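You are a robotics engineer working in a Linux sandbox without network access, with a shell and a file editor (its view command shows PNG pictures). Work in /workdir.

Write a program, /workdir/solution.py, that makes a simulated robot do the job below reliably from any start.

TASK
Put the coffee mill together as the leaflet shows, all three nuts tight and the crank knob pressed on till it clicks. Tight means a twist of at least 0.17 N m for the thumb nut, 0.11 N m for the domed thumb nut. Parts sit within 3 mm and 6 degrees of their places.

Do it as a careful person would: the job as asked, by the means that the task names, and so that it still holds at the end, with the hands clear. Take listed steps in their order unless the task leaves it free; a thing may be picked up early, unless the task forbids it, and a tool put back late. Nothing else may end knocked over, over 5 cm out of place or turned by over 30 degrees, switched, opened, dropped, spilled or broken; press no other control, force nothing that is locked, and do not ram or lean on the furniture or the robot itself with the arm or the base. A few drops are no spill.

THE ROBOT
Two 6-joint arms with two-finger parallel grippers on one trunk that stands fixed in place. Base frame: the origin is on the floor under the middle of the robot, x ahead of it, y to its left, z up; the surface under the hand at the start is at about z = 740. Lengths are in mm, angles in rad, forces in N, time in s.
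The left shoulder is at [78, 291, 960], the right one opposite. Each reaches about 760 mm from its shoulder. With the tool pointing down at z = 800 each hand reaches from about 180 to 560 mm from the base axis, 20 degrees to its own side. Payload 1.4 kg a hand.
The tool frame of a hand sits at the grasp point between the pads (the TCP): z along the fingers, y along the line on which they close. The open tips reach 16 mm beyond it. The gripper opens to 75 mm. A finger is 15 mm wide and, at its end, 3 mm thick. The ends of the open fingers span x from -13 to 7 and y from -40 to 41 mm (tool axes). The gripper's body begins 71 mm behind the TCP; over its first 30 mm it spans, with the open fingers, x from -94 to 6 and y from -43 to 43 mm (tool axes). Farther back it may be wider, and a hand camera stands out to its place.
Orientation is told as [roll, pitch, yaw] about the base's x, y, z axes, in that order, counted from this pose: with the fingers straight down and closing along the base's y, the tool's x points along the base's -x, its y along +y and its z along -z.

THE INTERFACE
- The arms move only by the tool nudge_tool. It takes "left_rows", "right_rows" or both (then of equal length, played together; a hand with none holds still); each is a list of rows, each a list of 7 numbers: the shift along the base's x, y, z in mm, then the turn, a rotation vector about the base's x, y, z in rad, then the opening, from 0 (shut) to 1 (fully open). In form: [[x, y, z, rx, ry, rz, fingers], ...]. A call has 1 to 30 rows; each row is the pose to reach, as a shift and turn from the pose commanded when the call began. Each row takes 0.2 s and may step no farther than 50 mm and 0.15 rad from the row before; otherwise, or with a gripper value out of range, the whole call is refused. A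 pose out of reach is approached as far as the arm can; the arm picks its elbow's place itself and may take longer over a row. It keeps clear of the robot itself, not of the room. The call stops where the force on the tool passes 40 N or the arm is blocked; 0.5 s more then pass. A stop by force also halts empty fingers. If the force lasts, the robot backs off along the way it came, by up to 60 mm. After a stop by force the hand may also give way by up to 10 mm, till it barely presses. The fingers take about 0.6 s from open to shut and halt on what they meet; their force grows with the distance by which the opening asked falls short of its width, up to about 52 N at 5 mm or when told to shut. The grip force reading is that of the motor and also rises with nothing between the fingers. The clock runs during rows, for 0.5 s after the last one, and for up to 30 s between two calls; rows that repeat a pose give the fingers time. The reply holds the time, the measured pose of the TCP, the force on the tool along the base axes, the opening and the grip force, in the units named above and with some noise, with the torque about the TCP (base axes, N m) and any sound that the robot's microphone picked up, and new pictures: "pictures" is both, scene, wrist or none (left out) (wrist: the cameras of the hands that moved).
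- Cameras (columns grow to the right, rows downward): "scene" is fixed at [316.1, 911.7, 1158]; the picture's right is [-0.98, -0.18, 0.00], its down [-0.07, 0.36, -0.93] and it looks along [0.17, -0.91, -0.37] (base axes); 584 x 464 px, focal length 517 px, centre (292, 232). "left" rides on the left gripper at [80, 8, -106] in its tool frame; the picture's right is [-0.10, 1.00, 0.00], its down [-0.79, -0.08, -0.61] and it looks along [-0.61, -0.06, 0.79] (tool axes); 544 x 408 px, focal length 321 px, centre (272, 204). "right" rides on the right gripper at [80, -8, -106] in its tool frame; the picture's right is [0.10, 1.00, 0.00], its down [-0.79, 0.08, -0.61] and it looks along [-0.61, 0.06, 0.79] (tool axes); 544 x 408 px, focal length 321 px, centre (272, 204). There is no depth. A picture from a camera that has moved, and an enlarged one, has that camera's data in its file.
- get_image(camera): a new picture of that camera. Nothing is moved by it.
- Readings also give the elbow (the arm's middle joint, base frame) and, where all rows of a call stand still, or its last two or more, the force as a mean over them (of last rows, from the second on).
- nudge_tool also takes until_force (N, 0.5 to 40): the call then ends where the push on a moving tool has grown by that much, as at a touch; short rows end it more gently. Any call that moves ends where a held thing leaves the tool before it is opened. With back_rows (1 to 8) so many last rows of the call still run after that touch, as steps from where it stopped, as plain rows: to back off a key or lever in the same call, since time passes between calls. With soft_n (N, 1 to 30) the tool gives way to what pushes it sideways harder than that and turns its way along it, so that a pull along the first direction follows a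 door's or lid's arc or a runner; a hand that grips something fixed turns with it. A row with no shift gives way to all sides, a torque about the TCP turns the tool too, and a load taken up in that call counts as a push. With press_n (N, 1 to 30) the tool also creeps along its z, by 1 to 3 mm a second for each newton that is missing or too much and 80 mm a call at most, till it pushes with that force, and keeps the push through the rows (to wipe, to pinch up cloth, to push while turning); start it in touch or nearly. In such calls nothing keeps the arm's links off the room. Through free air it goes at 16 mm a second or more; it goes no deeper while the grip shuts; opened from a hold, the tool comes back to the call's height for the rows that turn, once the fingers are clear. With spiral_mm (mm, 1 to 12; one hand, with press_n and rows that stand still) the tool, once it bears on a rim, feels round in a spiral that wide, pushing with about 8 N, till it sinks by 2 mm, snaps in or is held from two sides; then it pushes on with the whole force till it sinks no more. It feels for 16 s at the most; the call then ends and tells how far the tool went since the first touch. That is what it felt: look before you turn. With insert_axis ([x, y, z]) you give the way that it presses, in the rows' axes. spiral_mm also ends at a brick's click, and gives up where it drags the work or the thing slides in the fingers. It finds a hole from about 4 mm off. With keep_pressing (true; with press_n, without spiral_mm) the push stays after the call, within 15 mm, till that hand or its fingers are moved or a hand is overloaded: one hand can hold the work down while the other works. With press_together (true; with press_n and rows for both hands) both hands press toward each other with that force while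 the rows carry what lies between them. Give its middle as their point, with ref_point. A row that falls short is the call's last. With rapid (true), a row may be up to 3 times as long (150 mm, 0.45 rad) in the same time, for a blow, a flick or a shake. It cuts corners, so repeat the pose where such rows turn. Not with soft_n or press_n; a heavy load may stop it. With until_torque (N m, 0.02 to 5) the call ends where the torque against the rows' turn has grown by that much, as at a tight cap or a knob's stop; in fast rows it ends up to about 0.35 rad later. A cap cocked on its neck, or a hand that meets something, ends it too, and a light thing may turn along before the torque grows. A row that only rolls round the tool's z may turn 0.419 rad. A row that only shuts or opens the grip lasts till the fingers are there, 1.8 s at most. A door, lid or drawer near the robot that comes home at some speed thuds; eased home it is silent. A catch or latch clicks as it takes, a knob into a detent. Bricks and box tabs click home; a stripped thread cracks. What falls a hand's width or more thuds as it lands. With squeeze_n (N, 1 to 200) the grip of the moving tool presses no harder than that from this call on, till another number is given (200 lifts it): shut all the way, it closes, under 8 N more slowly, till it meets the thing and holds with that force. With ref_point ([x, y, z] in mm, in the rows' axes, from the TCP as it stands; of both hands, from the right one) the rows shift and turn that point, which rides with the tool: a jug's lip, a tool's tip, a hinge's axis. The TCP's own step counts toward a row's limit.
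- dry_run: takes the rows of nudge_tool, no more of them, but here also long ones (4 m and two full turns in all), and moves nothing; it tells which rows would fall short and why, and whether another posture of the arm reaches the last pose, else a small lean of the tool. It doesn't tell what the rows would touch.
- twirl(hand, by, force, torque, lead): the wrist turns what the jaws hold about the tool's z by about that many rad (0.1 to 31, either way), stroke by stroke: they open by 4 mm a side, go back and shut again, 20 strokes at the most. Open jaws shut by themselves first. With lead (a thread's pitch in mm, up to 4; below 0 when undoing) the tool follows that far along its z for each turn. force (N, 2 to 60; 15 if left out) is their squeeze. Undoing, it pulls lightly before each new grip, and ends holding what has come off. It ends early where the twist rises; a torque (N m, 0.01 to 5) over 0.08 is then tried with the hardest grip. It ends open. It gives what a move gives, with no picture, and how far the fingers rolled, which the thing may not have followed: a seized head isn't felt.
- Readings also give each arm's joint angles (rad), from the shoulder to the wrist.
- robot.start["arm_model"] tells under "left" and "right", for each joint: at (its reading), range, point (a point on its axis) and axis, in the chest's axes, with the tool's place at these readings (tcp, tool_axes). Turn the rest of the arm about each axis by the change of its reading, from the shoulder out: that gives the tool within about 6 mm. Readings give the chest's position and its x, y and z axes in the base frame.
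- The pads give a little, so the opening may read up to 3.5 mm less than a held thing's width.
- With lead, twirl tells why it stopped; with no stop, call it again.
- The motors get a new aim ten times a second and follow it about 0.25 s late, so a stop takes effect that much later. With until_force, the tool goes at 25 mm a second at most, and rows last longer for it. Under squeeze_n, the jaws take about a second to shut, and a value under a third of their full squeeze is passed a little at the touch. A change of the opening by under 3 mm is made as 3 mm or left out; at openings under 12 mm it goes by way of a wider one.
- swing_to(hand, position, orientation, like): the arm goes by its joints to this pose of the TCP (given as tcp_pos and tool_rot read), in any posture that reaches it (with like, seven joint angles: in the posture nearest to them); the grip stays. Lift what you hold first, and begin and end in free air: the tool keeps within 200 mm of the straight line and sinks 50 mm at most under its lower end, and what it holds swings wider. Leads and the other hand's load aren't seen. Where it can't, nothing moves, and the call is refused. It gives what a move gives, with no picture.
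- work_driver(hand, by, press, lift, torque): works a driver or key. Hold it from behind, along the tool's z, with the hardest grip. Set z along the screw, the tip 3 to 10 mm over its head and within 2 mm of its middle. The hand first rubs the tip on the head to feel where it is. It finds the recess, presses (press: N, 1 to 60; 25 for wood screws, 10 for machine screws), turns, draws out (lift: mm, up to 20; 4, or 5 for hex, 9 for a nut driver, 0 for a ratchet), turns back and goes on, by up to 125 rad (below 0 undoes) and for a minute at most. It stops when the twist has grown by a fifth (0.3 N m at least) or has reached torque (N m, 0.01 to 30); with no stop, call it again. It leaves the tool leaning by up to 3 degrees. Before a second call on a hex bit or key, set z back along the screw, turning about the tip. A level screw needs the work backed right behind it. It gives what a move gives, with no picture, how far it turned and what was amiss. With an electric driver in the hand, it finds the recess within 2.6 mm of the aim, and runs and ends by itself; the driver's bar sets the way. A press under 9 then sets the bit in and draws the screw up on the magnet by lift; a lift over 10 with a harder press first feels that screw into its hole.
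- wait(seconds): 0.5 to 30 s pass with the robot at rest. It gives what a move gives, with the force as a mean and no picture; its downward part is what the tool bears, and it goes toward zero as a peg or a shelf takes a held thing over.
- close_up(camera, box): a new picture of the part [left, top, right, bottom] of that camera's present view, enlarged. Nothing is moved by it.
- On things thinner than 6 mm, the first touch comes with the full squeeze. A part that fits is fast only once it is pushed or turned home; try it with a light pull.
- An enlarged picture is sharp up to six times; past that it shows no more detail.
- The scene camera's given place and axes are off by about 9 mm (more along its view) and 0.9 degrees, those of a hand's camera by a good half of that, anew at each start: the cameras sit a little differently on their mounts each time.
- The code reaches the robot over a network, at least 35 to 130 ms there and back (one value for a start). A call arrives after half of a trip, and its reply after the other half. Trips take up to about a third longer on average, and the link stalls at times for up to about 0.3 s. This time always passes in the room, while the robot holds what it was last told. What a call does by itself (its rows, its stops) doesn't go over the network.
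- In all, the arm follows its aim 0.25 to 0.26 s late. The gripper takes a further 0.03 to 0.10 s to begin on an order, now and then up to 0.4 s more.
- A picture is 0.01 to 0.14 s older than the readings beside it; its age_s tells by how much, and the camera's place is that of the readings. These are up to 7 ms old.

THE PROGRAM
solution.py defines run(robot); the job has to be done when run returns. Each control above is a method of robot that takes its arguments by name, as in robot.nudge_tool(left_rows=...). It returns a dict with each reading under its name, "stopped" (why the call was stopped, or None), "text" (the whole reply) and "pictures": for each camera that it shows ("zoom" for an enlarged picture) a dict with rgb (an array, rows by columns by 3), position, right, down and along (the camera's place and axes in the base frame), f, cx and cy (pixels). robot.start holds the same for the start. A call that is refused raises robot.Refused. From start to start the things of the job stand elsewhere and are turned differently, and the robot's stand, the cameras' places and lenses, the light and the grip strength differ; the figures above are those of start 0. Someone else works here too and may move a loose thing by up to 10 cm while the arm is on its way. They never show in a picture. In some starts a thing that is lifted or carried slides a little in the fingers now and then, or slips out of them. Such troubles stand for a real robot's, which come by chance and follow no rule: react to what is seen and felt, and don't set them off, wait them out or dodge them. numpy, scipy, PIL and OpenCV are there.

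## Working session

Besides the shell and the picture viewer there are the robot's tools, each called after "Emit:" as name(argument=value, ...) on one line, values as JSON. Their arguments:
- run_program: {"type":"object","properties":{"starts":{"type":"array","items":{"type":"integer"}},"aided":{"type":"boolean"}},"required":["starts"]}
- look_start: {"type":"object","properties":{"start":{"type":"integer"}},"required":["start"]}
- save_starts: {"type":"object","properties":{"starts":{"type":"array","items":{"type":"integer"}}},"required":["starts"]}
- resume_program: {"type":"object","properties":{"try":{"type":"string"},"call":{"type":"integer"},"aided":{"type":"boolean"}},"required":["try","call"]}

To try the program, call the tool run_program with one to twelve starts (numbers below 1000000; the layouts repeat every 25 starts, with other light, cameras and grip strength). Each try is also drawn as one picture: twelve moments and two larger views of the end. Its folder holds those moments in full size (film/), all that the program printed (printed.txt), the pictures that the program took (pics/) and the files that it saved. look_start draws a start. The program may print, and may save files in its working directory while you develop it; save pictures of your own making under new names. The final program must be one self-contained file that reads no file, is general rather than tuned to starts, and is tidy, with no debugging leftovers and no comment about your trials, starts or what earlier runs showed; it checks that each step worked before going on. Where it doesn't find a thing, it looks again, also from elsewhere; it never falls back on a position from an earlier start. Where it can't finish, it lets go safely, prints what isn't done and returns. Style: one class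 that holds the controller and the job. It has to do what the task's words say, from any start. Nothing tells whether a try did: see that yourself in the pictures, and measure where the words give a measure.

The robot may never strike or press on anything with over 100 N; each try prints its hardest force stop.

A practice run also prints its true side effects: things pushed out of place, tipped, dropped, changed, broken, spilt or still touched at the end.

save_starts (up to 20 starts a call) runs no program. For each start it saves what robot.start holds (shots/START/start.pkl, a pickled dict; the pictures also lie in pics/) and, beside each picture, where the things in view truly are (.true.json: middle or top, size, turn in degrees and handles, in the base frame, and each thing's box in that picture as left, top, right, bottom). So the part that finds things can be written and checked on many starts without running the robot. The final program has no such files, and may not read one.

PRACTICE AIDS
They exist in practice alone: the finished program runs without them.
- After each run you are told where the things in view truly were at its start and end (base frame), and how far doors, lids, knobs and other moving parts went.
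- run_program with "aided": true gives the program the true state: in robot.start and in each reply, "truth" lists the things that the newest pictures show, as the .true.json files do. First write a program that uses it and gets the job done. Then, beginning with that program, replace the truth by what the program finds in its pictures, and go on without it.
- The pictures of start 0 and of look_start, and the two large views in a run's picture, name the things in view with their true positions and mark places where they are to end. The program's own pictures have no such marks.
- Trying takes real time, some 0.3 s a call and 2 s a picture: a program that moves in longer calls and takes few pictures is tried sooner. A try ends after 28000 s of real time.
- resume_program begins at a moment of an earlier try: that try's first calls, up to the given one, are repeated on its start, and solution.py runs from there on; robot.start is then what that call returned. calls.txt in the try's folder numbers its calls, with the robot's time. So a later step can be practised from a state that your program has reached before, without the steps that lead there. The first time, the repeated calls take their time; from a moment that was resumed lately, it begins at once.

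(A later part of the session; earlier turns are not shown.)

Emit:
run_program(starts=[150,151,153,163,165,162,170,172,154,156,161,174], aided=true)

```text
start 150: the program ran to its end; ended at 2045 s after 978 calls; force stops 0; side effects: none; picture: runs/051_start150/film.png
truly, at the start (base frame, mm): coffee mill case middle [565.0, 148.0, 794.0], turned -173.0 degrees; mill drawer middle [289.0, 30.0, 763.0], turned 0.0 degrees; grinding ring middle [458.0, 10.0, 752.0], turned 143.0 degrees; spindle middle [569.0, -70.0, 813.0], turned -82.0 degrees; hopper middle [544.0, 337.0, 760.0], turned 159.0 degrees; hopper lid middle [353.0, 297.0, 751.0], turned 176.0 degrees; bush middle [440.0, 155.0, 745.0], turned -73.0 degrees; setting wheel middle [389.0, 178.0, 744.0], turned 92.0 degrees; crank middle [350.0, 409.0, 750.0], turned 85.0 degrees; washer middle [518.0, -77.0, 774.0], turned -82.0 degrees; thumb nut middle [378.0, -7.0, 752.0], turned 32.0 degrees; thumb nut middle [690.0, -98.0, 752.0], turned -8.0 degrees; domed thumb nut middle [369.0, -67.0, 751.0], turned -6.0 degrees; crank knob middle [301.0, -71.0, 757.0], turned 166.0 degrees; bamboo peg middle [365.0, -155.0, 790.0], turned -90.0 degrees; bamboo peg middle [365.0, -199.0, 790.0], turned -90.0 degrees
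truly, at the end (base frame, mm): coffee mill case middle [380.0, 174.0, 794.0], turned -128.0 degrees; mill drawer middle [355.0, 194.0, 773.0], turned -128.0 degrees; spindle middle [380.0, 174.0, 865.0], turned -41.0 degrees; hopper middle [379.0, 174.0, 850.0], turned 52.0 degrees; hopper lid middle [380.0, 174.0, 875.0], turned 153.0 degrees; bush middle [380.0, 173.0, 891.0], turned 22.0 degrees; setting wheel middle [380.0, 174.0, 900.0], turned 53.0 degrees; crank middle [352.0, 141.0, 910.0], turned -131.0 degrees; washer middle [507.0, -87.0, 776.0], turned 8.0 degrees; thumb nut middle [390.0, 101.0, 846.0], turned 0.0 degrees; thumb nut middle [371.0, 247.0, 846.0], turned 81.0 degrees; domed thumb nut middle [369.0, -67.0, 751.0], turned -6.0 degrees; crank knob middle [301.0, -71.0, 757.0], turned 166.0 degrees; bamboo rail middle [315.0, -405.0, 751.0], turned -90.0 degrees; bamboo rail middle [373.0, -405.0, 751.0], turned -90.0 degrees; bamboo peg middle [365.0, -199.0, 790.0], turned -90.0 degrees
second nut: something has been moved
washer: the fingers missed the washer
washer: the washer is not where it was
washer: the washer is not where it was
washer: the washer is not where it was
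washer: the washer is not where it was
washer: the washer is not where it was
washer: the washer is not where it was
washer: the washer is not where it was
washer: the washer is not where it was
washer: the washer is not where it was
washer: the washer is not where it was
washer: the washer is not where it was
washer: the washer is not where it was
washer: the washer is not where it was
Giving up: the washer could not be dealt with.
Not done: washer, dome, knob.

start 151: the program ran to its end; ended at 1962 s after 960 calls; force stops 0; side effects: cm wheel on the floor; picture: runs/051_start151/film.png
truly, at the start (base frame, mm): coffee mill case middle [531.0, 86.0, 794.0], turned 81.0 degrees; mill drawer middle [371.0, 74.0, 763.0], turned 1.0 degrees; grinding ring middle [437.0, -56.0, 752.0], turned 104.0 degrees; spindle middle [680.0, -117.0, 813.0], turned -100.0 degrees; hopper middle [608.0, 293.0, 760.0], turned -166.0 degrees; hopper lid middle [441.0, 258.0, 751.0], turned 89.0 degrees; bush middle [531.0, -187.0, 745.0], turned 178.0 degrees; setting wheel middle [456.0, -169.0, 744.0], turned 76.0 degrees; crank middle [360.0, 231.0, 750.0], turned 101.0 degrees; washer middle [629.0, -107.0, 774.0], turned -100.0 degrees; thumb nut middle [349.0, -121.0, 752.0], turned 128.0 degrees; thumb nut middle [674.0, 27.0, 752.0], turned 58.0 degrees; domed thumb nut middle [413.0, 185.0, 751.0], turned 0.0 degrees; crank knob middle [541.0, -49.0, 757.0], turned 37.0 degrees; bamboo rail middle [365.0, -505.0, 751.0], turned -90.0 degrees; bamboo rail middle [423.0, -505.0, 751.0], turned -90.0 degrees
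truly, at the end (base frame, mm): coffee mill case middle [372.0, 122.0, 794.0], turned -116.0 degrees; mill drawer middle [343.0, 136.0, 773.0], turned -117.0 degrees; spindle middle [372.0, 122.0, 865.0], turned -122.0 degrees; hopper middle [371.0, 122.0, 850.0], turned -116.0 degrees; hopper lid middle [372.0, 122.0, 875.0], turned 60.0 degrees; bush middle [372.0, 122.0, 891.0], turned -146.0 degrees; setting wheel middle [224.0, 17.0, 4.0], turned -31.0 degrees; crank middle [507.0, 290.0, 750.0], turned 89.0 degrees; washer middle [658.0, -129.0, 771.0], turned -111.0 degrees; thumb nut middle [396.0, 52.0, 846.0], turned 108.0 degrees; thumb nut middle [349.0, 192.0, 846.0], turned 54.0 degrees; domed thumb nut middle [348.0, 277.0, 751.0], turned -60.0 degrees; crank knob middle [331.0, -34.0, 757.0], turned 25.0 degrees; bamboo rail middle [365.0, -505.0, 751.0], turned -90.0 degrees; bamboo peg middle [415.0, -299.0, 790.0], turned -90.0 degrees; bamboo rail middle [423.0, -505.0, 751.0], turned -90.0 degrees
case: something has been moved
spindle: the spindle is not where it was
spindle: the spindle is not where it was
spindle: the spindle is not where it was
spindle: the fingers missed the spindle
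spindle: the spindle is not where it was
spindle: the spindle is not where it was
spindle: the fingers missed the spindle
bush: something has been moved
wheel: the wheel is not where it was
wheel: the wheel is not where it was
wheel: the wheel is not where it was
wheel: the wheel is not where it was
wheel: the wheel is not where it was
wheel: the fingers missed the wheel
wheel: the fingers missed the wheel
wheel: something has been moved
wheel: the wheel is not where it was
wheel: the wheel is not where it was
wheel: the wheel is not where it was
wheel: the wheel is not where it was
wheel: the wheel is not where it was
wheel: the wheel is not where it was
Giving up: the wheel could not be dealt with.
Not done: wheel, crank, washer, dome, knob.

start 153: the program ran to its end; ended at 1462 s after 783 calls; force stops 0; side effects: none; picture: runs/051_start153/film.png
truly, at the start (base frame, mm): coffee mill case middle [530.0, 189.0, 794.0], turned 26.0 degrees; mill drawer middle [338.0, 198.0, 763.0], turned -102.0 degrees; grinding ring middle [610.0, 8.0, 752.0], turned 34.0 degrees; spindle middle [516.0, -33.0, 813.0], turned -114.0 degrees; hopper middle [514.0, 369.0, 760.0], turned 2.0 degrees; hopper lid middle [388.0, 354.0, 751.0], turned -91.0 degrees; bush middle [263.0, 397.0, 745.0], turned 161.0 degrees; setting wheel middle [319.0, 102.0, 744.0], turned 164.0 degrees; crank middle [306.0, 323.0, 750.0], turned -95.0 degrees; washer middle [468.0, -11.0, 774.0], turned -114.0 degrees; thumb nut middle [301.0, -136.0, 752.0], turned -146.0 degrees; thumb nut middle [714.0, -85.0, 752.0], turned 36.0 degrees; domed thumb nut middle [397.0, 18.0, 751.0], turned -33.0 degrees; crank knob middle [300.0, 0.0, 757.0], turned 52.0 degrees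; bamboo rail middle [315.0, -405.0, 751.0], turned -90.0 degrees; bamboo rail middle [373.0, -405.0, 751.0], turned -90.0 degrees
truly, at the end (base frame, mm): coffee mill case middle [384.0, 143.0, 794.0], turned -109.0 degrees; mill drawer middle [354.0, 153.0, 773.0], turned -109.0 degrees; hopper middle [384.0, 143.0, 850.0], turned -109.0 degrees; hopper lid middle [384.0, 143.0, 875.0], turned -128.0 degrees; bush middle [384.0, 142.0, 891.0], turned 82.0 degrees; setting wheel middle [384.0, 142.0, 900.0], turned 172.0 degrees; crank middle [371.0, 102.0, 911.0], turned -109.0 degrees; washer middle [384.0, 141.0, 916.0], turned 56.0 degrees; thumb nut middle [352.0, 209.0, 846.0], turned 113.0 degrees; domed thumb nut middle [384.0, 142.0, 929.0], turned -47.0 degrees; crank knob middle [357.0, 60.0, 920.0], turned 93.0 degrees; bamboo rail middle [315.0, -405.0, 751.0], turned -90.0 degrees; bamboo rail middle [373.0, -405.0, 751.0], turned -90.0 degrees; bamboo peg middle [365.0, -199.0, 790.0], turned -90.0 degrees; bamboo peg middle [407.0, -199.0, 790.0], turned -90.0 degrees; bamboo peg middle [365.0, -155.0, 790.0], turned -90.0 degrees
The coffee mill is put together.

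start 163: the program ran to its end; ended at 1522 s after 830 calls; force stops 0; side effects: none; picture: runs/051_start163/film.png
truly, at the start (base frame, mm): coffee mill case middle [395.0, 188.0, 794.0], turned -5.0 degrees; mill drawer middle [219.0, 123.0, 763.0], turned 32.0 degrees; grinding ring middle [439.0, 34.0, 752.0], turned 56.0 degrees; spindle middle [505.0, -137.0, 813.0], turned -96.0 degrees; hopper middle [472.0, 382.0, 760.0], turned -4.0 degrees; hopper lid middle [290.0, 334.0, 751.0], turned -3.0 degrees; bush middle [269.0, -47.0, 745.0], turned 103.0 degrees; setting wheel middle [380.0, -105.0, 744.0], turned -116.0 degrees; crank middle [200.0, 371.0, 750.0], turned -82.0 degrees; washer middle [454.0, -132.0, 774.0], turned -96.0 degrees; thumb nut middle [288.0, -4.0, 752.0], turned -45.0 degrees; thumb nut middle [377.0, 29.0, 752.0], turned -87.0 degrees; domed thumb nut middle [434.0, -34.0, 751.0], turned 60.0 degrees; crank knob middle [207.0, -144.0, 757.0], turned -101.0 degrees; bamboo peg middle [307.0, -205.0, 790.0], turned -90.0 degrees; bamboo peg middle [349.0, -205.0, 790.0], turned -90.0 degrees
truly, at the end (base frame, mm): coffee mill case middle [401.0, 155.0, 794.0], turned -86.0 degrees; mill drawer middle [368.0, 152.0, 773.0], turned -86.0 degrees; hopper middle [400.0, 155.0, 850.0], turned -86.0 degrees; hopper lid middle [401.0, 154.0, 875.0], turned -70.0 degrees; crank knob middle [406.0, 67.0, 919.0], turned -21.0 degrees; bamboo rail middle [273.0, -455.0, 751.0], turned -90.0 degrees; bamboo rail middle [215.0, -455.0, 751.0], turned -90.0 degrees; bamboo peg middle [265.0, -249.0, 790.0], turned -90.0 degrees; bamboo peg middle [307.0, -249.0, 790.0], turned -90.0 degrees; bamboo peg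 middle [349.0, -249.0, 790.0], turned -90.0 degrees; bamboo peg middle [265.0, -205.0, 790.0], turned -90.0 degrees; drainer base middle [425.0, -455.0, 753.0], turned -90.0 degrees; bamboo peg middle [391.0, -249.0, 790.0], turned -90.0 degrees; bamboo peg middle [307.0, -205.0, 790.0], turned -90.0 degrees; bamboo peg middle [349.0, -205.0, 790.0], turned -90.0 degrees; bamboo peg middle [433.0, -249.0, 790.0], turned -90.0 degrees
first nut: stopped in row 6 (left hand): the held thing left the tool; the commanded pose is now the measured one
The coffee mill is put together.

start 165: the program ran to its end; ended at 1514 s after 798 calls; force stops 0; side effects: none; picture: runs/051_start165/film.png
truly, at the start (base frame, mm): coffee mill case middle [403.0, 215.0, 794.0], turned -95.0 degrees; mill drawer middle [371.0, 46.0, 763.0], turned 80.0 degrees; grinding ring middle [530.0, 189.0, 752.0], turned 108.0 degrees; spindle middle [540.0, -4.0, 813.0], turned -69.0 degrees; hopper middle [543.0, 479.0, 760.0], turned -166.0 degrees; hopper lid middle [304.0, 375.0, 751.0], turned -161.0 degrees; bush middle [563.0, 85.0, 745.0], turned 85.0 degrees; setting wheel middle [254.0, 221.0, 744.0], turned -103.0 degrees; crank middle [233.0, 494.0, 750.0], turned 94.0 degrees; washer middle [492.0, -23.0, 774.0], turned -69.0 degrees; thumb nut middle [572.0, 265.0, 752.0], turned 134.0 degrees; thumb nut middle [287.0, 130.0, 752.0], turned 139.0 degrees; domed thumb nut middle [227.0, 63.0, 751.0], turned -16.0 degrees; crank knob middle [478.0, 75.0, 757.0], turned -169.0 degrees; bamboo peg middle [315.0, -105.0, 790.0], turned -90.0 degrees; bamboo peg middle [315.0, -149.0, 790.0], turned -90.0 degrees
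truly, at the end (base frame, mm): coffee mill case middle [369.0, 115.0, 794.0], turned -103.0 degrees; mill drawer middle [337.0, 121.0, 773.0], turned -103.0 degrees; hopper middle [368.0, 115.0, 850.0], turned 77.0 degrees; hopper lid middle [369.0, 115.0, 875.0], turned 144.0 degrees; setting wheel middle [370.0, 115.0, 900.0], turned -72.0 degrees; crank middle [361.0, 74.0, 912.0], turned -103.0 degrees; washer middle [370.0, 114.0, 916.0], turned 120.0 degrees; thumb nut middle [330.0, 177.0, 846.0], turned 56.0 degrees; domed thumb nut middle [370.0, 115.0, 929.0], turned 119.0 degrees; crank knob middle [351.0, 31.0, 921.0], turned -62.0 degrees; bamboo rail middle [265.0, -355.0, 751.0], turned -90.0 degrees; bamboo rail middle [323.0, -355.0, 751.0], turned -90.0 degrees; drainer base middle [475.0, -355.0, 753.0], turned -90.0 degrees; bamboo peg middle [315.0, -149.0, 790.0], turned -90.0 degrees; bamboo peg middle [357.0, -149.0, 790.0], turned -90.0 degrees; bamboo peg middle [399.0, -149.0, 790.0], turned -90.0 degrees
drawer: something has been moved
The coffee mill is put together.

start 162: the program ran to its end; ended at 1562 s after 821 calls; force stops 0; side effects: none; picture: runs/051_start162/film.png
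truly, at the start (base frame, mm): coffee mill case middle [368.0, 153.0, 794.0], turned -92.0 degrees; mill drawer middle [215.0, 182.0, 763.0], turned -20.0 degrees; grinding ring middle [497.0, 40.0, 752.0], turned 4.0 degrees; spindle middle [523.0, -52.0, 813.0], turned -96.0 degrees; hopper middle [463.0, 310.0, 760.0], turned -93.0 degrees; hopper lid middle [313.0, 361.0, 751.0], turned 85.0 degrees; bush middle [411.0, -48.0, 745.0], turned -63.0 degrees; setting wheel middle [242.0, -17.0, 744.0], turned 65.0 degrees; crank middle [210.0, 349.0, 750.0], turned 133.0 degrees; washer middle [472.0, -47.0, 774.0], turned -96.0 degrees; thumb nut middle [326.0, -104.0, 752.0], turned -32.0 degrees; thumb nut middle [484.0, 94.0, 752.0], turned 14.0 degrees; domed thumb nut middle [520.0, 195.0, 751.0], turned -66.0 degrees; crank knob middle [396.0, 8.0, 757.0], turned -94.0 degrees; bamboo peg middle [265.0, -155.0, 790.0], turned -90.0 degrees; bamboo peg middle [307.0, -155.0, 790.0], turned -90.0 degrees
truly, at the end (base frame, mm): coffee mill case middle [362.0, 150.0, 794.0], turned -109.0 degrees; mill drawer middle [331.0, 159.0, 773.0], turned -109.0 degrees; hopper middle [361.0, 150.0, 850.0], turned -109.0 degrees; hopper lid middle [362.0, 149.0, 875.0], turned 49.0 degrees; setting wheel middle [362.0, 148.0, 900.0], turned 109.0 degrees; crank middle [348.0, 109.0, 911.0], turned -109.0 degrees; washer middle [362.0, 148.0, 916.0], turned 58.0 degrees; thumb nut middle [394.0, 84.0, 846.0], turned -87.0 degrees; thumb nut middle [329.0, 216.0, 846.0], turned 62.0 degrees; domed thumb nut middle [362.0, 148.0, 929.0], turned -27.0 degrees; crank knob middle [334.0, 67.0, 920.0], turned -117.0 degrees; bamboo rail middle [273.0, -405.0, 751.0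], turned -90.0 degrees; bamboo rail middle [215.0, -405.0, 751.0], turned -90.0 degrees; drainer base middle [425.0, -405.0, 753.0], turned -90.0 degrees; bamboo peg middle [265.0, -199.0, 790.0], turned -90.0 degrees; bamboo peg middle [307.0, -199.0, 790.0], turned -90.0 degrees
hopper: the hopper does not show in the hand as it should
crank: the left arm fell short
crank: the left arm fell short
crank: the left arm fell short
dome: stopped in row 1 (right hand): the held thing left the tool; the commanded pose is now the measured one
The coffee mill is put together.

start 170: the program ran to its end; ended at 1700 s after 898 calls; force stops 1, the hardest at 40 N; side effects: none; picture: runs/051_start170/film.png
truly, at the start (base frame, mm): coffee mill case middle [385.0, 65.0, 794.0], turned -90.0 degrees; mill drawer middle [229.0, 68.0, 763.0], turned -170.0 degrees; grinding ring middle [284.0, -79.0, 752.0], turned -26.0 degrees; spindle middle [452.0, -96.0, 813.0], turned -107.0 degrees; hopper middle [477.0, 266.0, 760.0], turned 1.0 degrees; hopper lid middle [323.0, 215.0, 751.0], turned -23.0 degrees; bush middle [215.0, -156.0, 745.0], turned -168.0 degrees; setting wheel middle [328.0, -186.0, 744.0], turned -161.0 degrees; crank middle [241.0, 263.0, 750.0], turned 89.0 degrees; washer middle [403.0, -80.0, 774.0], turned -107.0 degrees; thumb nut middle [503.0, -196.0, 752.0], turned -96.0 degrees; domed thumb nut middle [203.0, -109.0, 751.0], turned 128.0 degrees; crank knob middle [206.0, -207.0, 757.0], turned 108.0 degrees; bamboo peg middle [307.0, -255.0, 790.0], turned -90.0 degrees; bamboo peg middle [349.0, -255.0, 790.0], turned -90.0 degrees; bamboo peg middle [265.0, -255.0, 790.0], turned -90.0 degrees
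truly, at the end (base frame, mm): coffee mill case middle [377.0, 68.0, 794.0], turned -89.0 degrees; mill drawer middle [345.0, 67.0, 773.0], turned -89.0 degrees; hopper middle [377.0, 67.0, 850.0], turned -89.0 degrees; hopper lid middle [378.0, 66.0, 875.0], turned -22.0 degrees; bush middle [378.0, 66.0, 891.0], turned 178.0 degrees; setting wheel middle [377.0, 65.0, 901.0], turned -106.0 degrees; crank middle [378.0, 23.0, 910.0], turned -90.0 degrees; washer middle [378.0, 65.0, 916.0], turned 77.0 degrees; thumb nut middle [324.0, 118.0, 846.0], turned -51.0 degrees; thumb nut middle [431.0, 17.0, 846.0], turned -133.0 degrees; domed thumb nut middle [378.0, 65.0, 930.0], turned 59.0 degrees; crank knob middle [322.0, -36.0, 757.0], turned 148.0 degrees; bamboo peg middle [265.0, -299.0, 790.0], turned -90.0 degrees; bamboo rail middle [215.0, -505.0, 751.0], turned -90.0 degrees; bamboo rail middle [273.0, -505.0, 751.0], turned -90.0 degrees; bamboo peg middle [307.0, -299.0, 790.0], turned -90.0 degrees
drawer: neither hand can take the drawer to its seat
lid: something has been moved
crank: stopped in row 5 (left hand): the force on the tool passed its limit at 40 N (the readings are from after the stop); the commanded pose is now the measured one
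knob: the knob is not where it was
knob: the knob has tipped
knob: neither hand can stand the knob up
knob: neither hand can stand the knob up
knob: neither hand can stand the knob up
knob: neither hand can stand the knob up
knob: neither hand can stand the knob up
knob: neither hand can stand the knob up
knob: neither hand can stand the knob up
knob: neither hand can stand the knob up
knob: neither hand can stand the knob up
knob: neither hand can stand the knob up
knob: neither hand can stand the knob up
knob: neither hand can stand the knob up
Giving up: the knob could not be dealt with.
Not done: knob.

start 172: the program ran to its end; ended at 1559 s after 830 calls; force stops 0; side effects: none; picture: runs/051_start172/film.png
truly, at the start (base frame, mm): coffee mill case middle [466.0, 154.0, 794.0], turned -15.0 degrees; mill drawer middle [200.0, 316.0, 763.0], turned -170.0 degrees; grinding ring middle [308.0, 136.0, 752.0], turned -112.0 degrees; spindle middle [404.0, 2.0, 813.0], turned -99.0 degrees; hopper middle [477.0, 338.0, 760.0], turned -80.0 degrees; hopper lid middle [312.0, 312.0, 751.0], turned -91.0 degrees; bush middle [404.0, -90.0, 745.0], turned 124.0 degrees; setting wheel middle [221.0, 43.0, 744.0], turned -62.0 degrees; crank middle [305.0, 434.0, 750.0], turned -119.0 degrees; washer middle [353.0, 10.0, 774.0], turned -99.0 degrees; thumb nut middle [189.0, -111.0, 752.0], turned -141.0 degrees; thumb nut middle [554.0, -120.0, 752.0], turned -169.0 degrees; domed thumb nut middle [487.0, 10.0, 751.0], turned -14.0 degrees; crank knob middle [235.0, -55.0, 757.0], turned -116.0 degrees; bamboo peg middle [265.0, -155.0, 790.0], turned -90.0 degrees; bamboo peg middle [307.0, -155.0, 790.0], turned -90.0 degrees
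truly, at the end (base frame, mm): coffee mill case middle [373.0, 152.0, 794.0], turned -93.0 degrees; mill drawer middle [341.0, 154.0, 773.0], turned -93.0 degrees; hopper middle [373.0, 152.0, 850.0], turned -93.0 degrees; hopper lid middle [373.0, 152.0, 875.0], turned -122.0 degrees; bush middle [373.0, 153.0, 891.0], turned 106.0 degrees; setting wheel middle [373.0, 152.0, 900.0], turned 10.0 degrees; crank middle [371.0, 111.0, 912.0], turned -94.0 degrees; washer middle [373.0, 151.0, 916.0], turned 162.0 degrees; thumb nut middle [423.0, 98.0, 846.0], turned -155.0 degrees; thumb nut middle [324.0, 207.0, 846.0], turned 26.0 degrees; domed thumb nut middle [373.0, 152.0, 929.0], turned -33.0 degrees; crank knob middle [368.0, 66.0, 921.0], turned -60.0 degrees; bamboo rail middle [273.0, -405.0, 751.0], turned -90.0 degrees; bamboo rail middle [215.0, -405.0, 751.0], turned -90.0 degrees; bamboo peg middle [265.0, -199.0, 790.0], turned -90.0 degrees; drainer base middle [425.0, -405.0, 753.0], turned -90.0 degrees
The coffee mill is put together.

start 154: the program ran to its end; ended at 1587 s after 874 calls; force stops 0; side effects: none; picture: runs/051_start154/film.png
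truly, at the start (base frame, mm): coffee mill case middle [455.0, 105.0, 794.0], turned 155.0 degrees; mill drawer middle [233.0, 53.0, 763.0], turned 173.0 degrees; grinding ring middle [213.0, -110.0, 752.0], turned -44.0 degrees; spindle middle [362.0, -66.0, 813.0], turned -64.0 degrees; hopper middle [463.0, 317.0, 760.0], turned 109.0 degrees; hopper lid middle [317.0, 279.0, 751.0], turned -83.0 degrees; bush middle [211.0, 193.0, 745.0], turned 29.0 degrees; setting wheel middle [285.0, 182.0, 744.0], turned -36.0 degrees; crank middle [201.0, 299.0, 750.0], turned -131.0 degrees; washer middle [315.0, -89.0, 774.0], turned -64.0 degrees; thumb nut middle [520.0, -61.0, 752.0], turned 19.0 degrees; thumb nut middle [307.0, 122.0, 752.0], turned 123.0 degrees; domed thumb nut middle [574.0, -193.0, 751.0], turned -174.0 degrees; crank knob middle [438.0, -44.0, 757.0], turned 147.0 degrees; bamboo peg middle [307.0, -255.0, 790.0], turned -90.0 degrees; bamboo peg middle [265.0, -255.0, 790.0], turned -90.0 degrees
truly, at the end (base frame, mm): coffee mill case middle [346.0, 111.0, 794.0], turned -118.0 degrees; mill drawer middle [318.0, 126.0, 773.0], turned -118.0 degrees; hopper middle [345.0, 112.0, 850.0], turned 62.0 degrees; hopper lid middle [346.0, 111.0, 875.0], turned -112.0 degrees; bush middle [347.0, 111.0, 891.0], turned -73.0 degrees; setting wheel middle [346.0, 111.0, 900.0], turned -20.0 degrees; crank middle [327.0, 74.0, 911.0], turned -118.0 degrees; washer middle [346.0, 110.0, 916.0], turned 144.0 degrees; thumb nut middle [324.0, 181.0, 846.0], turned 47.0 degrees; domed thumb nut middle [346.0, 111.0, 929.0], turned -128.0 degrees; crank knob middle [306.0, 35.0, 920.0], turned 125.0 degrees; bamboo peg middle [265.0, -299.0,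 790.0], turned -90.0 degrees; bamboo peg middle [307.0, -299.0, 790.0], turned -90.0 degrees; bamboo rail middle [215.0, -505.0, 751.0], turned -90.0 degrees; bamboo rail middle [273.0, -505.0, 751.0], turned -90.0 degrees; bamboo peg middle [349.0, -299.0, 790.0], turned -90.0 degrees
The coffee mill is put together.

start 156: the program ran to its end; ended at 1429 s after 742 calls; force stops 0; side effects: none; picture: runs/051_start156/film.png
truly, at the start (base frame, mm): coffee mill case middle [424.0, 47.0, 794.0], turned -99.0 degrees; mill drawer middle [282.0, 70.0, 763.0], turned 1.0 degrees; grinding ring middle [364.0, -98.0, 752.0], turned -122.0 degrees; spindle middle [481.0, -218.0, 813.0], turned -74.0 degrees; hopper middle [499.0, 235.0, 760.0], turned 103.0 degrees; hopper lid middle [350.0, 195.0, 751.0], turned -172.0 degrees; bush middle [280.0, -45.0, 745.0], turned -95.0 degrees; setting wheel middle [549.0, -71.0, 744.0], turned 52.0 degrees; crank middle [255.0, 224.0, 750.0], turned -108.0 degrees; washer middle [431.0, -231.0, 774.0], turned -74.0 degrees; thumb nut middle [251.0, -290.0, 752.0], turned -105.0 degrees; thumb nut middle [452.0, -69.0, 752.0], turned 134.0 degrees; domed thumb nut middle [340.0, -201.0, 751.0], turned 163.0 degrees; crank knob middle [279.0, -188.0, 757.0], turned 19.0 degrees; bamboo peg middle [315.0, -305.0, 790.0], turned -90.0 degrees; bamboo peg middle [357.0, -305.0, 790.0], turned -90.0 degrees
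truly, at the end (base frame, mm): coffee mill case middle [343.0, 85.0, 794.0], turned -124.0 degrees; mill drawer middle [316.0, 102.0, 773.0], turned -124.0 degrees; hopper middle [342.0, 85.0, 850.0], turned 56.0 degrees; hopper lid middle [343.0, 84.0, 875.0], turned -175.0 degrees; bush middle [343.0, 84.0, 891.0], turned -67.0 degrees; setting wheel middle [342.0, 84.0, 900.0], turned 84.0 degrees; crank middle [320.0, 49.0, 911.0], turned -124.0 degrees; washer middle [342.0, 83.0, 916.0], turned -20.0 degrees; thumb nut middle [356.0, 12.0, 846.0], turned -177.0 degrees; domed thumb nut middle [342.0, 84.0, 929.0], turned -156.0 degrees; crank knob middle [295.0, 12.0, 920.0], turned 43.0 degrees; bamboo peg middle [315.0, -349.0, 790.0], turned -90.0 degrees; bamboo peg middle [357.0, -349.0, 790.0], turned -90.0 degrees; bamboo peg middle [315.0, -305.0, 790.0], turned -90.0 degrees; bamboo peg middle [357.0, -305.0, 790.0], turned -90.0 degrees; bamboo peg middle [399.0, -349.0, 790.0], turned -90.0 degrees
hopper: stopped in row 5 (left hand): the held thing left the tool; the commanded pose is now the measured one
The coffee mill is put together.

start 161: the program ran to its end; ended at 1502 s after 795 calls; force stops 0; side effects: none; picture: runs/051_start161/film.png
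truly, at the start (base frame, mm): coffee mill case middle [429.0, 78.0, 794.0], turned -91.0 degrees; mill drawer middle [263.0, 79.0, 763.0], turned -1.0 degrees; grinding ring middle [322.0, -50.0, 752.0], turned -121.0 degrees; spindle middle [491.0, -157.0, 813.0], turned -70.0 degrees; hopper middle [521.0, 248.0, 760.0], turned 73.0 degrees; hopper lid middle [364.0, 225.0, 751.0], turned -142.0 degrees; bush middle [556.0, 23.0, 745.0], turned -17.0 degrees; setting wheel middle [371.0, -189.0, 744.0], turned 132.0 degrees; crank middle [253.0, 250.0, 750.0], turned -72.0 degrees; washer middle [443.0, -175.0, 774.0], turned -70.0 degrees; thumb nut middle [524.0, -42.0, 752.0], turned 131.0 degrees; thumb nut middle [256.0, -38.0, 752.0], turned -168.0 degrees; domed thumb nut middle [552.0, 91.0, 751.0], turned 29.0 degrees; crank knob middle [577.0, -96.0, 757.0], turned 59.0 degrees; bamboo peg middle [315.0, -255.0, 790.0], turned -90.0 degrees; bamboo peg middle [357.0, -255.0, 790.0], turned -90.0 degrees
truly, at the end (base frame, mm): coffee mill case middle [357.0, 78.0, 794.0], turned -111.0 degrees; hopper middle [356.0, 78.0, 850.0], turned 69.0 degrees; domed thumb nut middle [358.0, 79.0, 929.0], turned 24.0 degrees; crank knob middle [326.0, -1.0, 921.0], turned 21.0 degrees; bamboo peg middle [315.0, -299.0, 790.0], turned -90.0 degrees; bamboo rail middle [265.0, -505.0, 751.0], turned -90.0 degrees; bamboo rail middle [323.0, -505.0, 751.0], turned -90.0 degrees; bamboo peg middle [357.0, -299.0, 790.0], turned -90.0 degrees; bamboo peg middle [315.0, -255.0, 790.0], turned -90.0 degrees; bamboo peg middle [399.0, -299.0, 790.0], turned -90.0 degrees; bamboo peg middle [357.0, -255.0, 790.0], turned -90.0 degrees; bamboo peg middle [399.0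, -255.0, 790.0], turned -90.0 degrees; bamboo peg middle [441.0, -299.0, 790.0], turned -90.0 degrees; bamboo peg middle [441.0, -255.0, 790.0], turned -90.0 degrees; peg block middle [420.0, -277.0, 752.0], turned -90.0 degrees; bamboo peg middle [483.0, -299.0, 790.0], turned -90.0 degrees
drawer: something has been moved
hopper: the hopper does not show in the hand as it should
The coffee mill is put together.

start 174: the program ran to its end; ended at 1619 s after 878 calls; force stops 0; side effects: none; picture: runs/051_start174/film.png
truly, at the start (base frame, mm): coffee mill case middle [435.0, 65.0, 794.0], turned -90.0 degrees; mill drawer middle [566.0, 65.0, 763.0], turned -169.0 degrees; grinding ring middle [463.0, -102.0, 752.0], turned -102.0 degrees; spindle middle [583.0, -128.0, 813.0], turned -88.0 degrees; hopper middle [524.0, 281.0, 760.0], turned -145.0 degrees; hopper lid middle [367.0, 210.0, 751.0], turned -173.0 degrees; bush middle [335.0, -50.0, 745.0], turned -14.0 degrees; setting wheel middle [326.0, 63.0, 744.0], turned 174.0 degrees; crank middle [254.0, 220.0, 750.0], turned -44.0 degrees; washer middle [531.0, -130.0, 774.0], turned -88.0 degrees; thumb nut middle [327.0, -129.0, 752.0], turned -115.0 degrees; thumb nut middle [399.0, -95.0, 752.0], turned -89.0 degrees; domed thumb nut middle [579.0, -196.0, 751.0], turned 129.0 degrees; crank knob middle [285.0, 125.0, 757.0], turned 172.0 degrees; bamboo peg middle [315.0, -255.0, 790.0], turned -90.0 degrees; bamboo peg middle [357.0, -255.0, 790.0], turned -90.0 degrees
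truly, at the end (base frame, mm): coffee mill case middle [357.0, 70.0, 794.0], turned -118.0 degrees; mill drawer middle [329.0, 86.0, 773.0], turned -119.0 degrees; hopper middle [356.0, 71.0, 850.0], turned -118.0 degrees; hopper lid middle [357.0, 70.0, 875.0], turned 172.0 degrees; setting wheel middle [357.0, 70.0, 900.0], turned 79.0 degrees; crank middle [337.0, 33.0, 912.0], turned -119.0 degrees; thumb nut middle [336.0, 141.0, 846.0], turned -148.0 degrees; crank knob middle [316.0, -6.0, 922.0], turned -158.0 degrees; bamboo peg middle [315.0, -299.0, 790.0], turned -90.0 degrees; bamboo rail middle [265.0, -505.0, 751.0], turned -90.0 degrees; bamboo rail middle [323.0, -505.0, 751.0], turned -90.0 degrees; bamboo peg middle [357.0, -299.0, 790.0], turned -90.0 degrees; bamboo peg middle [315.0, -255.0, 790.0], turned -90.0 degrees; bamboo peg middle [399.0, -299.0, 790.0], turned -90.0 degrees; bamboo peg middle [357.0, -255.0, 790.0], turned -90.0 degrees; bamboo peg middle [399.0, -255.0, 790.0], turned -90.0 degrees
The coffee mill is put together.
```

```bash
cd /workdir; grep -n "=====" runs/051_start150/log.txt | tail -2; awk '/===== washer/{f=1} f' runs/051_start150/log.txt | head -24 | cut -c1-200; echo; awk '/===== case/{f=1} f' runs/051_start151/log.txt | grep -v "weigh\|held (" | head -90 | cut -c1-190
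```

```text
451:[573 1059s] ===== crank cpu 203
480:[603 1107s] ===== washer cpu 211
[603 1107s] ===== washer cpu 211
[603 1107s] pick right washer (503,-83,786 y7 p35)
[607 1121s]  see r washer 0.99/300 d [-2.5 -5.1  1.2  0.1 -0.4 -0. ] (504.8,-87.3,774.2 y-82.7 t-0.4,-0.1) T@0(518,-78,773 y-83 t0)
[609 1125s]  arrive 7 [ 1.4 -1.  -1.1]
[610 1130s]  grip r {'squeeze_n': 8} 10.7 (503,-88,789 y7 p36)
[611 1131s]  grip r {'squeeze_n': 200} 9.9 (503,-88,789 y7 p36)
[612 1133s] SETBACK washer the fingers missed the washer < finish_part fit fetch pick
[614 1136s] pick right washer (501,-88,787 y7 p35)
[617 1137s]  see r washer 0.25/307 d [-8.   4.6 -0.6  0.   0.   0. ] (496.8,-82.7,773.6 y-82.7 t-0.4,-0.1) T@0(507,-87,765 y8 t90)
[617 1137s] SETBACK washer the washer is not where it was < finish_part fit fetch pick locate
[617 1137s] search ['washer']
[629 1165s]  find washer 65/36 LOST (216.0,476.0,740.0 y0.0 t0.0,0.0) T@0(507,-87,765 y8 t90)
[643 1202s]  find washer 72/53/50 LOST (346.0,-66.0,740.0 y0.0 t0.0,0.0) T@0(507,-87,765 y8 t90)
[643 1202s] pick right washer (504,-81,786 y-23 p35)
[647 1212s]  see r washer 0.00/0 d [ -9.4 -14.  -14.4   0.    0.    0. ] (497.9,-96.2,758.6 y-82.7 t0.0,0.0) T@0(507,-87,765 y8 t90)
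[647 1212s] SETBACK washer the washer is not where it was < finish_part fit fetch pick locate
[647 1212s] search ['washer']
[659 1240s]  find washer 82/81 LOST (572.0,-316.0,740.0 y0.0 t0.0,0.0) T@0(507,-87,765 y8 t90)
[673 1276s]  find washer 80/79/40 LOST (572.0,-316.0,740.0 y0.0 t0.0,0.0) T@0(507,-87,765 y8 t90)
[673 1276s] pick left washer (504,-81,786 y-23 p35)
[676 1282s]  see l washer 0.00/0 d [ -5.8   4.4 -22.    0.    0.    0. ] (501.5,-77.8,751.0 y-82.7 t0.0,0.0) T@0(507,-87,765 y8 t90)
[676 1282s] SETBACK washer the washer is not where it was < finish_part fit fetch pick locate
[676 1282s] search ['washer']
[689 1315s]  find washer 82/77 LOST (520.0,-384.0,740.0 y0.0 t0.0,0.0) T@0(507,-87,765 y8 t90)

[106 219s] ===== case cpu 135
[106 219s] choose_site -> (368.0,122.0,740.0 y-118.0 t0.0,0.0)
[106 219s] relay crank
[106 219s]  pick left crank (355,272,766 y10 p13)
[109 237s]   review crank 0.12/213 (372.6,189.4,740.0 y100.4 t0.0,0.0) T@0(356,176,740 y102 t1)
[109 237s] SETBACK case something has been moved < finish_case settle_case stand_case relay pick review
[109 237s] search ['crank']
[119 261s]  find crank 122/113/84  (364.4,117.2,740.0 y99.0 t0.0,0.0) T@0(355,161,740 y103 t0)
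[119 261s] choose_site -> (368.0,122.0,740.0 y-118.0 t0.0,0.0)
[119 261s] relay crank
[119 261s]  pick left crank (349,200,766 y9 p13)
[122 275s]   see l crank 0.82/523 d [ 4.  -0.1  0.6 -0.4  2.6  2.8] (368.4,117.1,740.6 y101.8 t2.6,0.5) T@0(355,161,740 y103 t0)
[125 279s]   arrive 7 [-0.5 -0.6 -0.7]
[126 281s]   grip l {'squeeze_n': 8} 6.9 (349,199,766 y12 p13)
[127 281s]   grip l {'squeeze_n': 200} 6.9 (349,199,766 y12 p13)
[130 284s]   see l crank* 0.90/469 d [ 0.  -0.9  0.5 -0.2  1.2 -0.1] (371.5,116.4,786.2 y102.0 t0.8,0.3) T@0(358,160,784 y103 t0)
[130 284s]  set_down (514.0,246.7,740.0 y90.0 t0.0,0.0)
[132 287s]   see l crank* 0.86/478 d [-0.2  0.2  0.1  2.3 -0.1  2.2] (514.9,247.4,781.9 y92.9 t0.2,-2.2) T@0(508,291,779 y91 t1)
[134 291s]   let_go (513,332,768 y-2 p14)
[138 295s]   see l crank 0.82/536 d [-1.2 -0.2  3.2 -0.2  2.6 -2.2] (512.8,246.5,743.2 y87.8 t2.6,0.2) T@0(507,290,740 y89 t0)
[138 295s] relay dome
[138 295s]  pick left dome (417,182,760 y30 p13)
[141 322s]    see l dome 0.96/312 d [ 1.1 -0.6  2.6  0.1  0.1 -0. ] (419.7,182.0,742.6 y-0.0 t0.1,-0.1) T@0(413,185,740 y0 t0)
[141 322s]   sight_stance -> (419.7,182.0,742.6 y-0.0 t0.1,-0.1) lean 0
[143 326s]   arrive 7 [ 0.7  3.2 -0.7]
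[144 328s]   grip l {'squeeze_n': 8} 23.7 (417,180,761 y30 p13)
[145 329s]   grip l {'squeeze_n': 200} 23.0 (417,180,761 y30 p13)
[148 331s]   see l dome* 0.92/300 d [-0.8 -0.6 -0.5 -1.   2.6  0. ] (421.2,184.1,788.6 y0.5 t2.2,0.9) T@0(416,188,786 y0 t1)
[148 331s]  set_down (358.0,276.0,740.0 y-60.0 t0.0,0.0)
[150 335s]   see l dome* 0.86/299 d [ 0.  -0.2 -0.1 -0.3  0.1  0. ] (356.1,276.3,779.1 y-59.6 t0.6,-0.0) T@0(349,277,776 y-60 t3)
[152 338s]   let_go (353,277,761 y-30 p15)
[156 342s]    see l dome 0.88/312 d [-4.1 -0.   2.2 -0.1 -0.   0. ] (353.9,276.0,742.2 y-60.0 t-0.0,0.1) T@0(348,277,740 y-60 t0)
[156 342s]   sight_stance -> (353.9,276.0,742.2 y-60.0 t-0.0,0.1) lean 0
[156 342s] pick left case (511,104,843 y0 p25)
[159 346s]  see l case 0.87/462 d [ 1.6  2.1 -1.6 -0.4  0.3 -0. ] (516.4,62.9,742.7 y0.2 t-0.1,0.0) T@0(511,67,740 y1 t0)
[161 350s]  arrive 7 [ 1.8  3.1 -0.6]
[162 353s]  grip l {'squeeze_n': 8} 42.3 (513,107,840 y0 p25)
[163 354s]  grip l {'squeeze_n': 200} 42.0 (513,107,840 y0 p25)
[166 357s]  see l case* 0.92/415 d [ 1.3  0.4 -0.3  0.  -0.5 -0. ] (511.8,65.9,786.3 y0.6 t0.6,-0.2) T@0(507,71,779 y1 t1)
[166 357s] set_down (368.0,122.0,740.0 y-118.0 t0.0,0.0)
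[168 364s]  see l case* 0.92/415 d [ 0.1  0.3  0.2  0.  -0.  -0.1] (374.6,118.0,783.6 y-116.9 t-0.2,0.2) T@0(372,119,779 y-116 t1)
[170 368s]  let_go (415,103,842 y-117 p25)
[174 372s]  see l case 0.85/481 d [ 5.2 -1.7  3.1 -0.2  0.3  0.5] (373.2,120.3,743.1 y-117.5 t0.3,0.2) T@0(370,122,740 y-117 t0)
[174 372s] shut_drawer 
[177 383s]   see l case 0.77/860 d [ 3.5 -1.  -1.  -0.  -0.3  0.1] (376.7,119.3,742.1 y-117.4 t-0.1,0.2) T@0(370,122,740 y-117 t0)
[178 383s]   scan l drawer ('(348.1,134.4,751.5 y-117.4 t-0.1,0.1)', array([ -0.3, -32.3,   9.5])) T@0(341,136,750 y-117 t0)
[179 383s]   see l case 0.85/882 d [ 0.  0.  0.  0.  0. -0.] (376.7,119.4,742.1 y-117.4 t-0.0,0.2) T@0(370,122,740 y-117 t0)
[179 383s]  sight_drawer -> 0.3
[179 383s] ===== ring cpu 187
[179 383s] pick right ring (438,-62,771 y30 p25)
[183 394s]   see r ring 0.96/535 d [ 0.3 -4.4  1.4 -0.3  0.4 -0. ] (440.4,-64.6,741.4 y-0.0 t0.4,0.3) T@0(437,-56,740 y104 t0)
[183 394s]  sight_stance -> (440.4,-64.6,741.4 y-0.0 t0.4,0.3) lean 0
[185 398s]  arrive 7 [ 1.3 -2.7 -0.8]
[186 401s]  grip r {'squeeze_n': 8} 43.5 (438,-66,774 y30 p25)
[187 402s]  grip r {'squeeze_n': 200} 42.8 (438,-66,774 y30 p25)
[190 405s]  see r ring* 0.99/633 d [-0.2  0.3  0.3 -0.2  0.3  0. ] (440.0,-66.0,786.2 y-0.1 t0.5,0.3) T@0(437,-60,783 y104 t0)
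[192 409s] see r ring* 0.99/633 d [-0.  -0.3  0.1 -0.1 -0.3 -0. ] (374.4,121.0,857.1 y32.9 t-0.4,0.0) T@0(369,125,855 y137 t0)
[193 409s] see r case 0.87/379 d [-0.7 -1.2  0.4  0.1 -0.4 -0.2] (376.0,118.1,742.5 y-117.6 t-0.4,0.1) T@0(370,122,740 y-117 t0)
[193 409s] slide_on [-0.5  0.9  0. ] (373,119,889 y63 p26)
[196 413s]  at [ 2.  -3.5  0.1]
[197 415s]  at [-0.1  0.  -0.7]
[198 417s]  at [-0.3  0.7 -0.2]
[200 421s]  at [-0.2  0.4 -3.8]
[200 421s] slide_on -> True
[200 421s] lower 
[201 422s]  at [-0.8 -0.3 -0.1]
[201 422s] lower -> True
[201 422s] threaded -> True
[201 422s] let_go (374,115,852 y62 p26)
[204 426s] confirm 
[205 426s]   see r case 0.79/613 d [-1.9  2.2  1.5  1.1  0.5  0.4] (374.1,120.3,744.0 y-117.2 t0.1,-1.0) T@0(370,122,740 y-117 t0)
[206 426s]   see r ring 0.96/880 d [-0.1 -0.9  0.2 -1.1  0.4  0. ] (374.1,118.1,822.3 y-117.2 t0.5,0.1) T@0(370,122,818 y136 t0)
[206 426s]  rise -> 0.2
[206 426s] ===== spindle cpu 190
[206 426s] pick right spindle (680,-124,828 y4 p48)
[208 432s]  review block 0.43/226 (684.8,-123.8,740.0 y-101.1 t0.0,0.0) T@208
[209 432s]  see r spindle 0.34/228 d [-8.5 -8.6 -6.2  0.3 -0.2  0.3] (676.3,-132.4,741.8 y-100.7 t-0.2,-0.3) T@0(687,-126,748 y-101 t10)
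[209 432s] SETBACK spindle the spindle is not where it was < finish_part fit fetch pick locate
[209 432s] search ['spindle']
[209 432s] pick right spindle (680,-126,828 y19 p48)
[211 434s]  review block 0.49/227 (684.8,-123.8,740.0 y-101.1 t0.0,0.0) T@211
[212 434s]  see r spindle 0.23/218 d [16.1 -5.3  8.6  0.7  0.3  0. ] (700.9,-129.1,756.6 y-101.1 t0.3,-0.7) T@0(692,-123,748 y-103 t11)
[212 434s] SETBACK spindle the spindle is not where it was < finish_part fit fetch pick locate
[212 434s] search ['spindle']
[212 434s] pick right spindle (681,-127,828 y34 p48)
[215 437s]  see r spindle 0.37/227 d [ 2.6 -7.7  1.6  0.1  0.1  0.3] (687.4,-131.5,749.6 y-100.8 t0.1,-0.1) T@0(694,-122,749 y-105 t12)
[215 437s] SETBACK spindle the spindle is not where it was < finish_part fit fetch pick locate
[215 437s] search ['spindle']
[215 437s] pick right spindle (680,-126,828 y19 p48)
[218 439s]  see r spindle 0.46/143 d [15.5 -6.1  6.2  0.   0.1  0. ] (700.3,-129.9,754.2 y-101.1 t0.1,-0.0) T@0(686,-120,748 y-110 t6)
```

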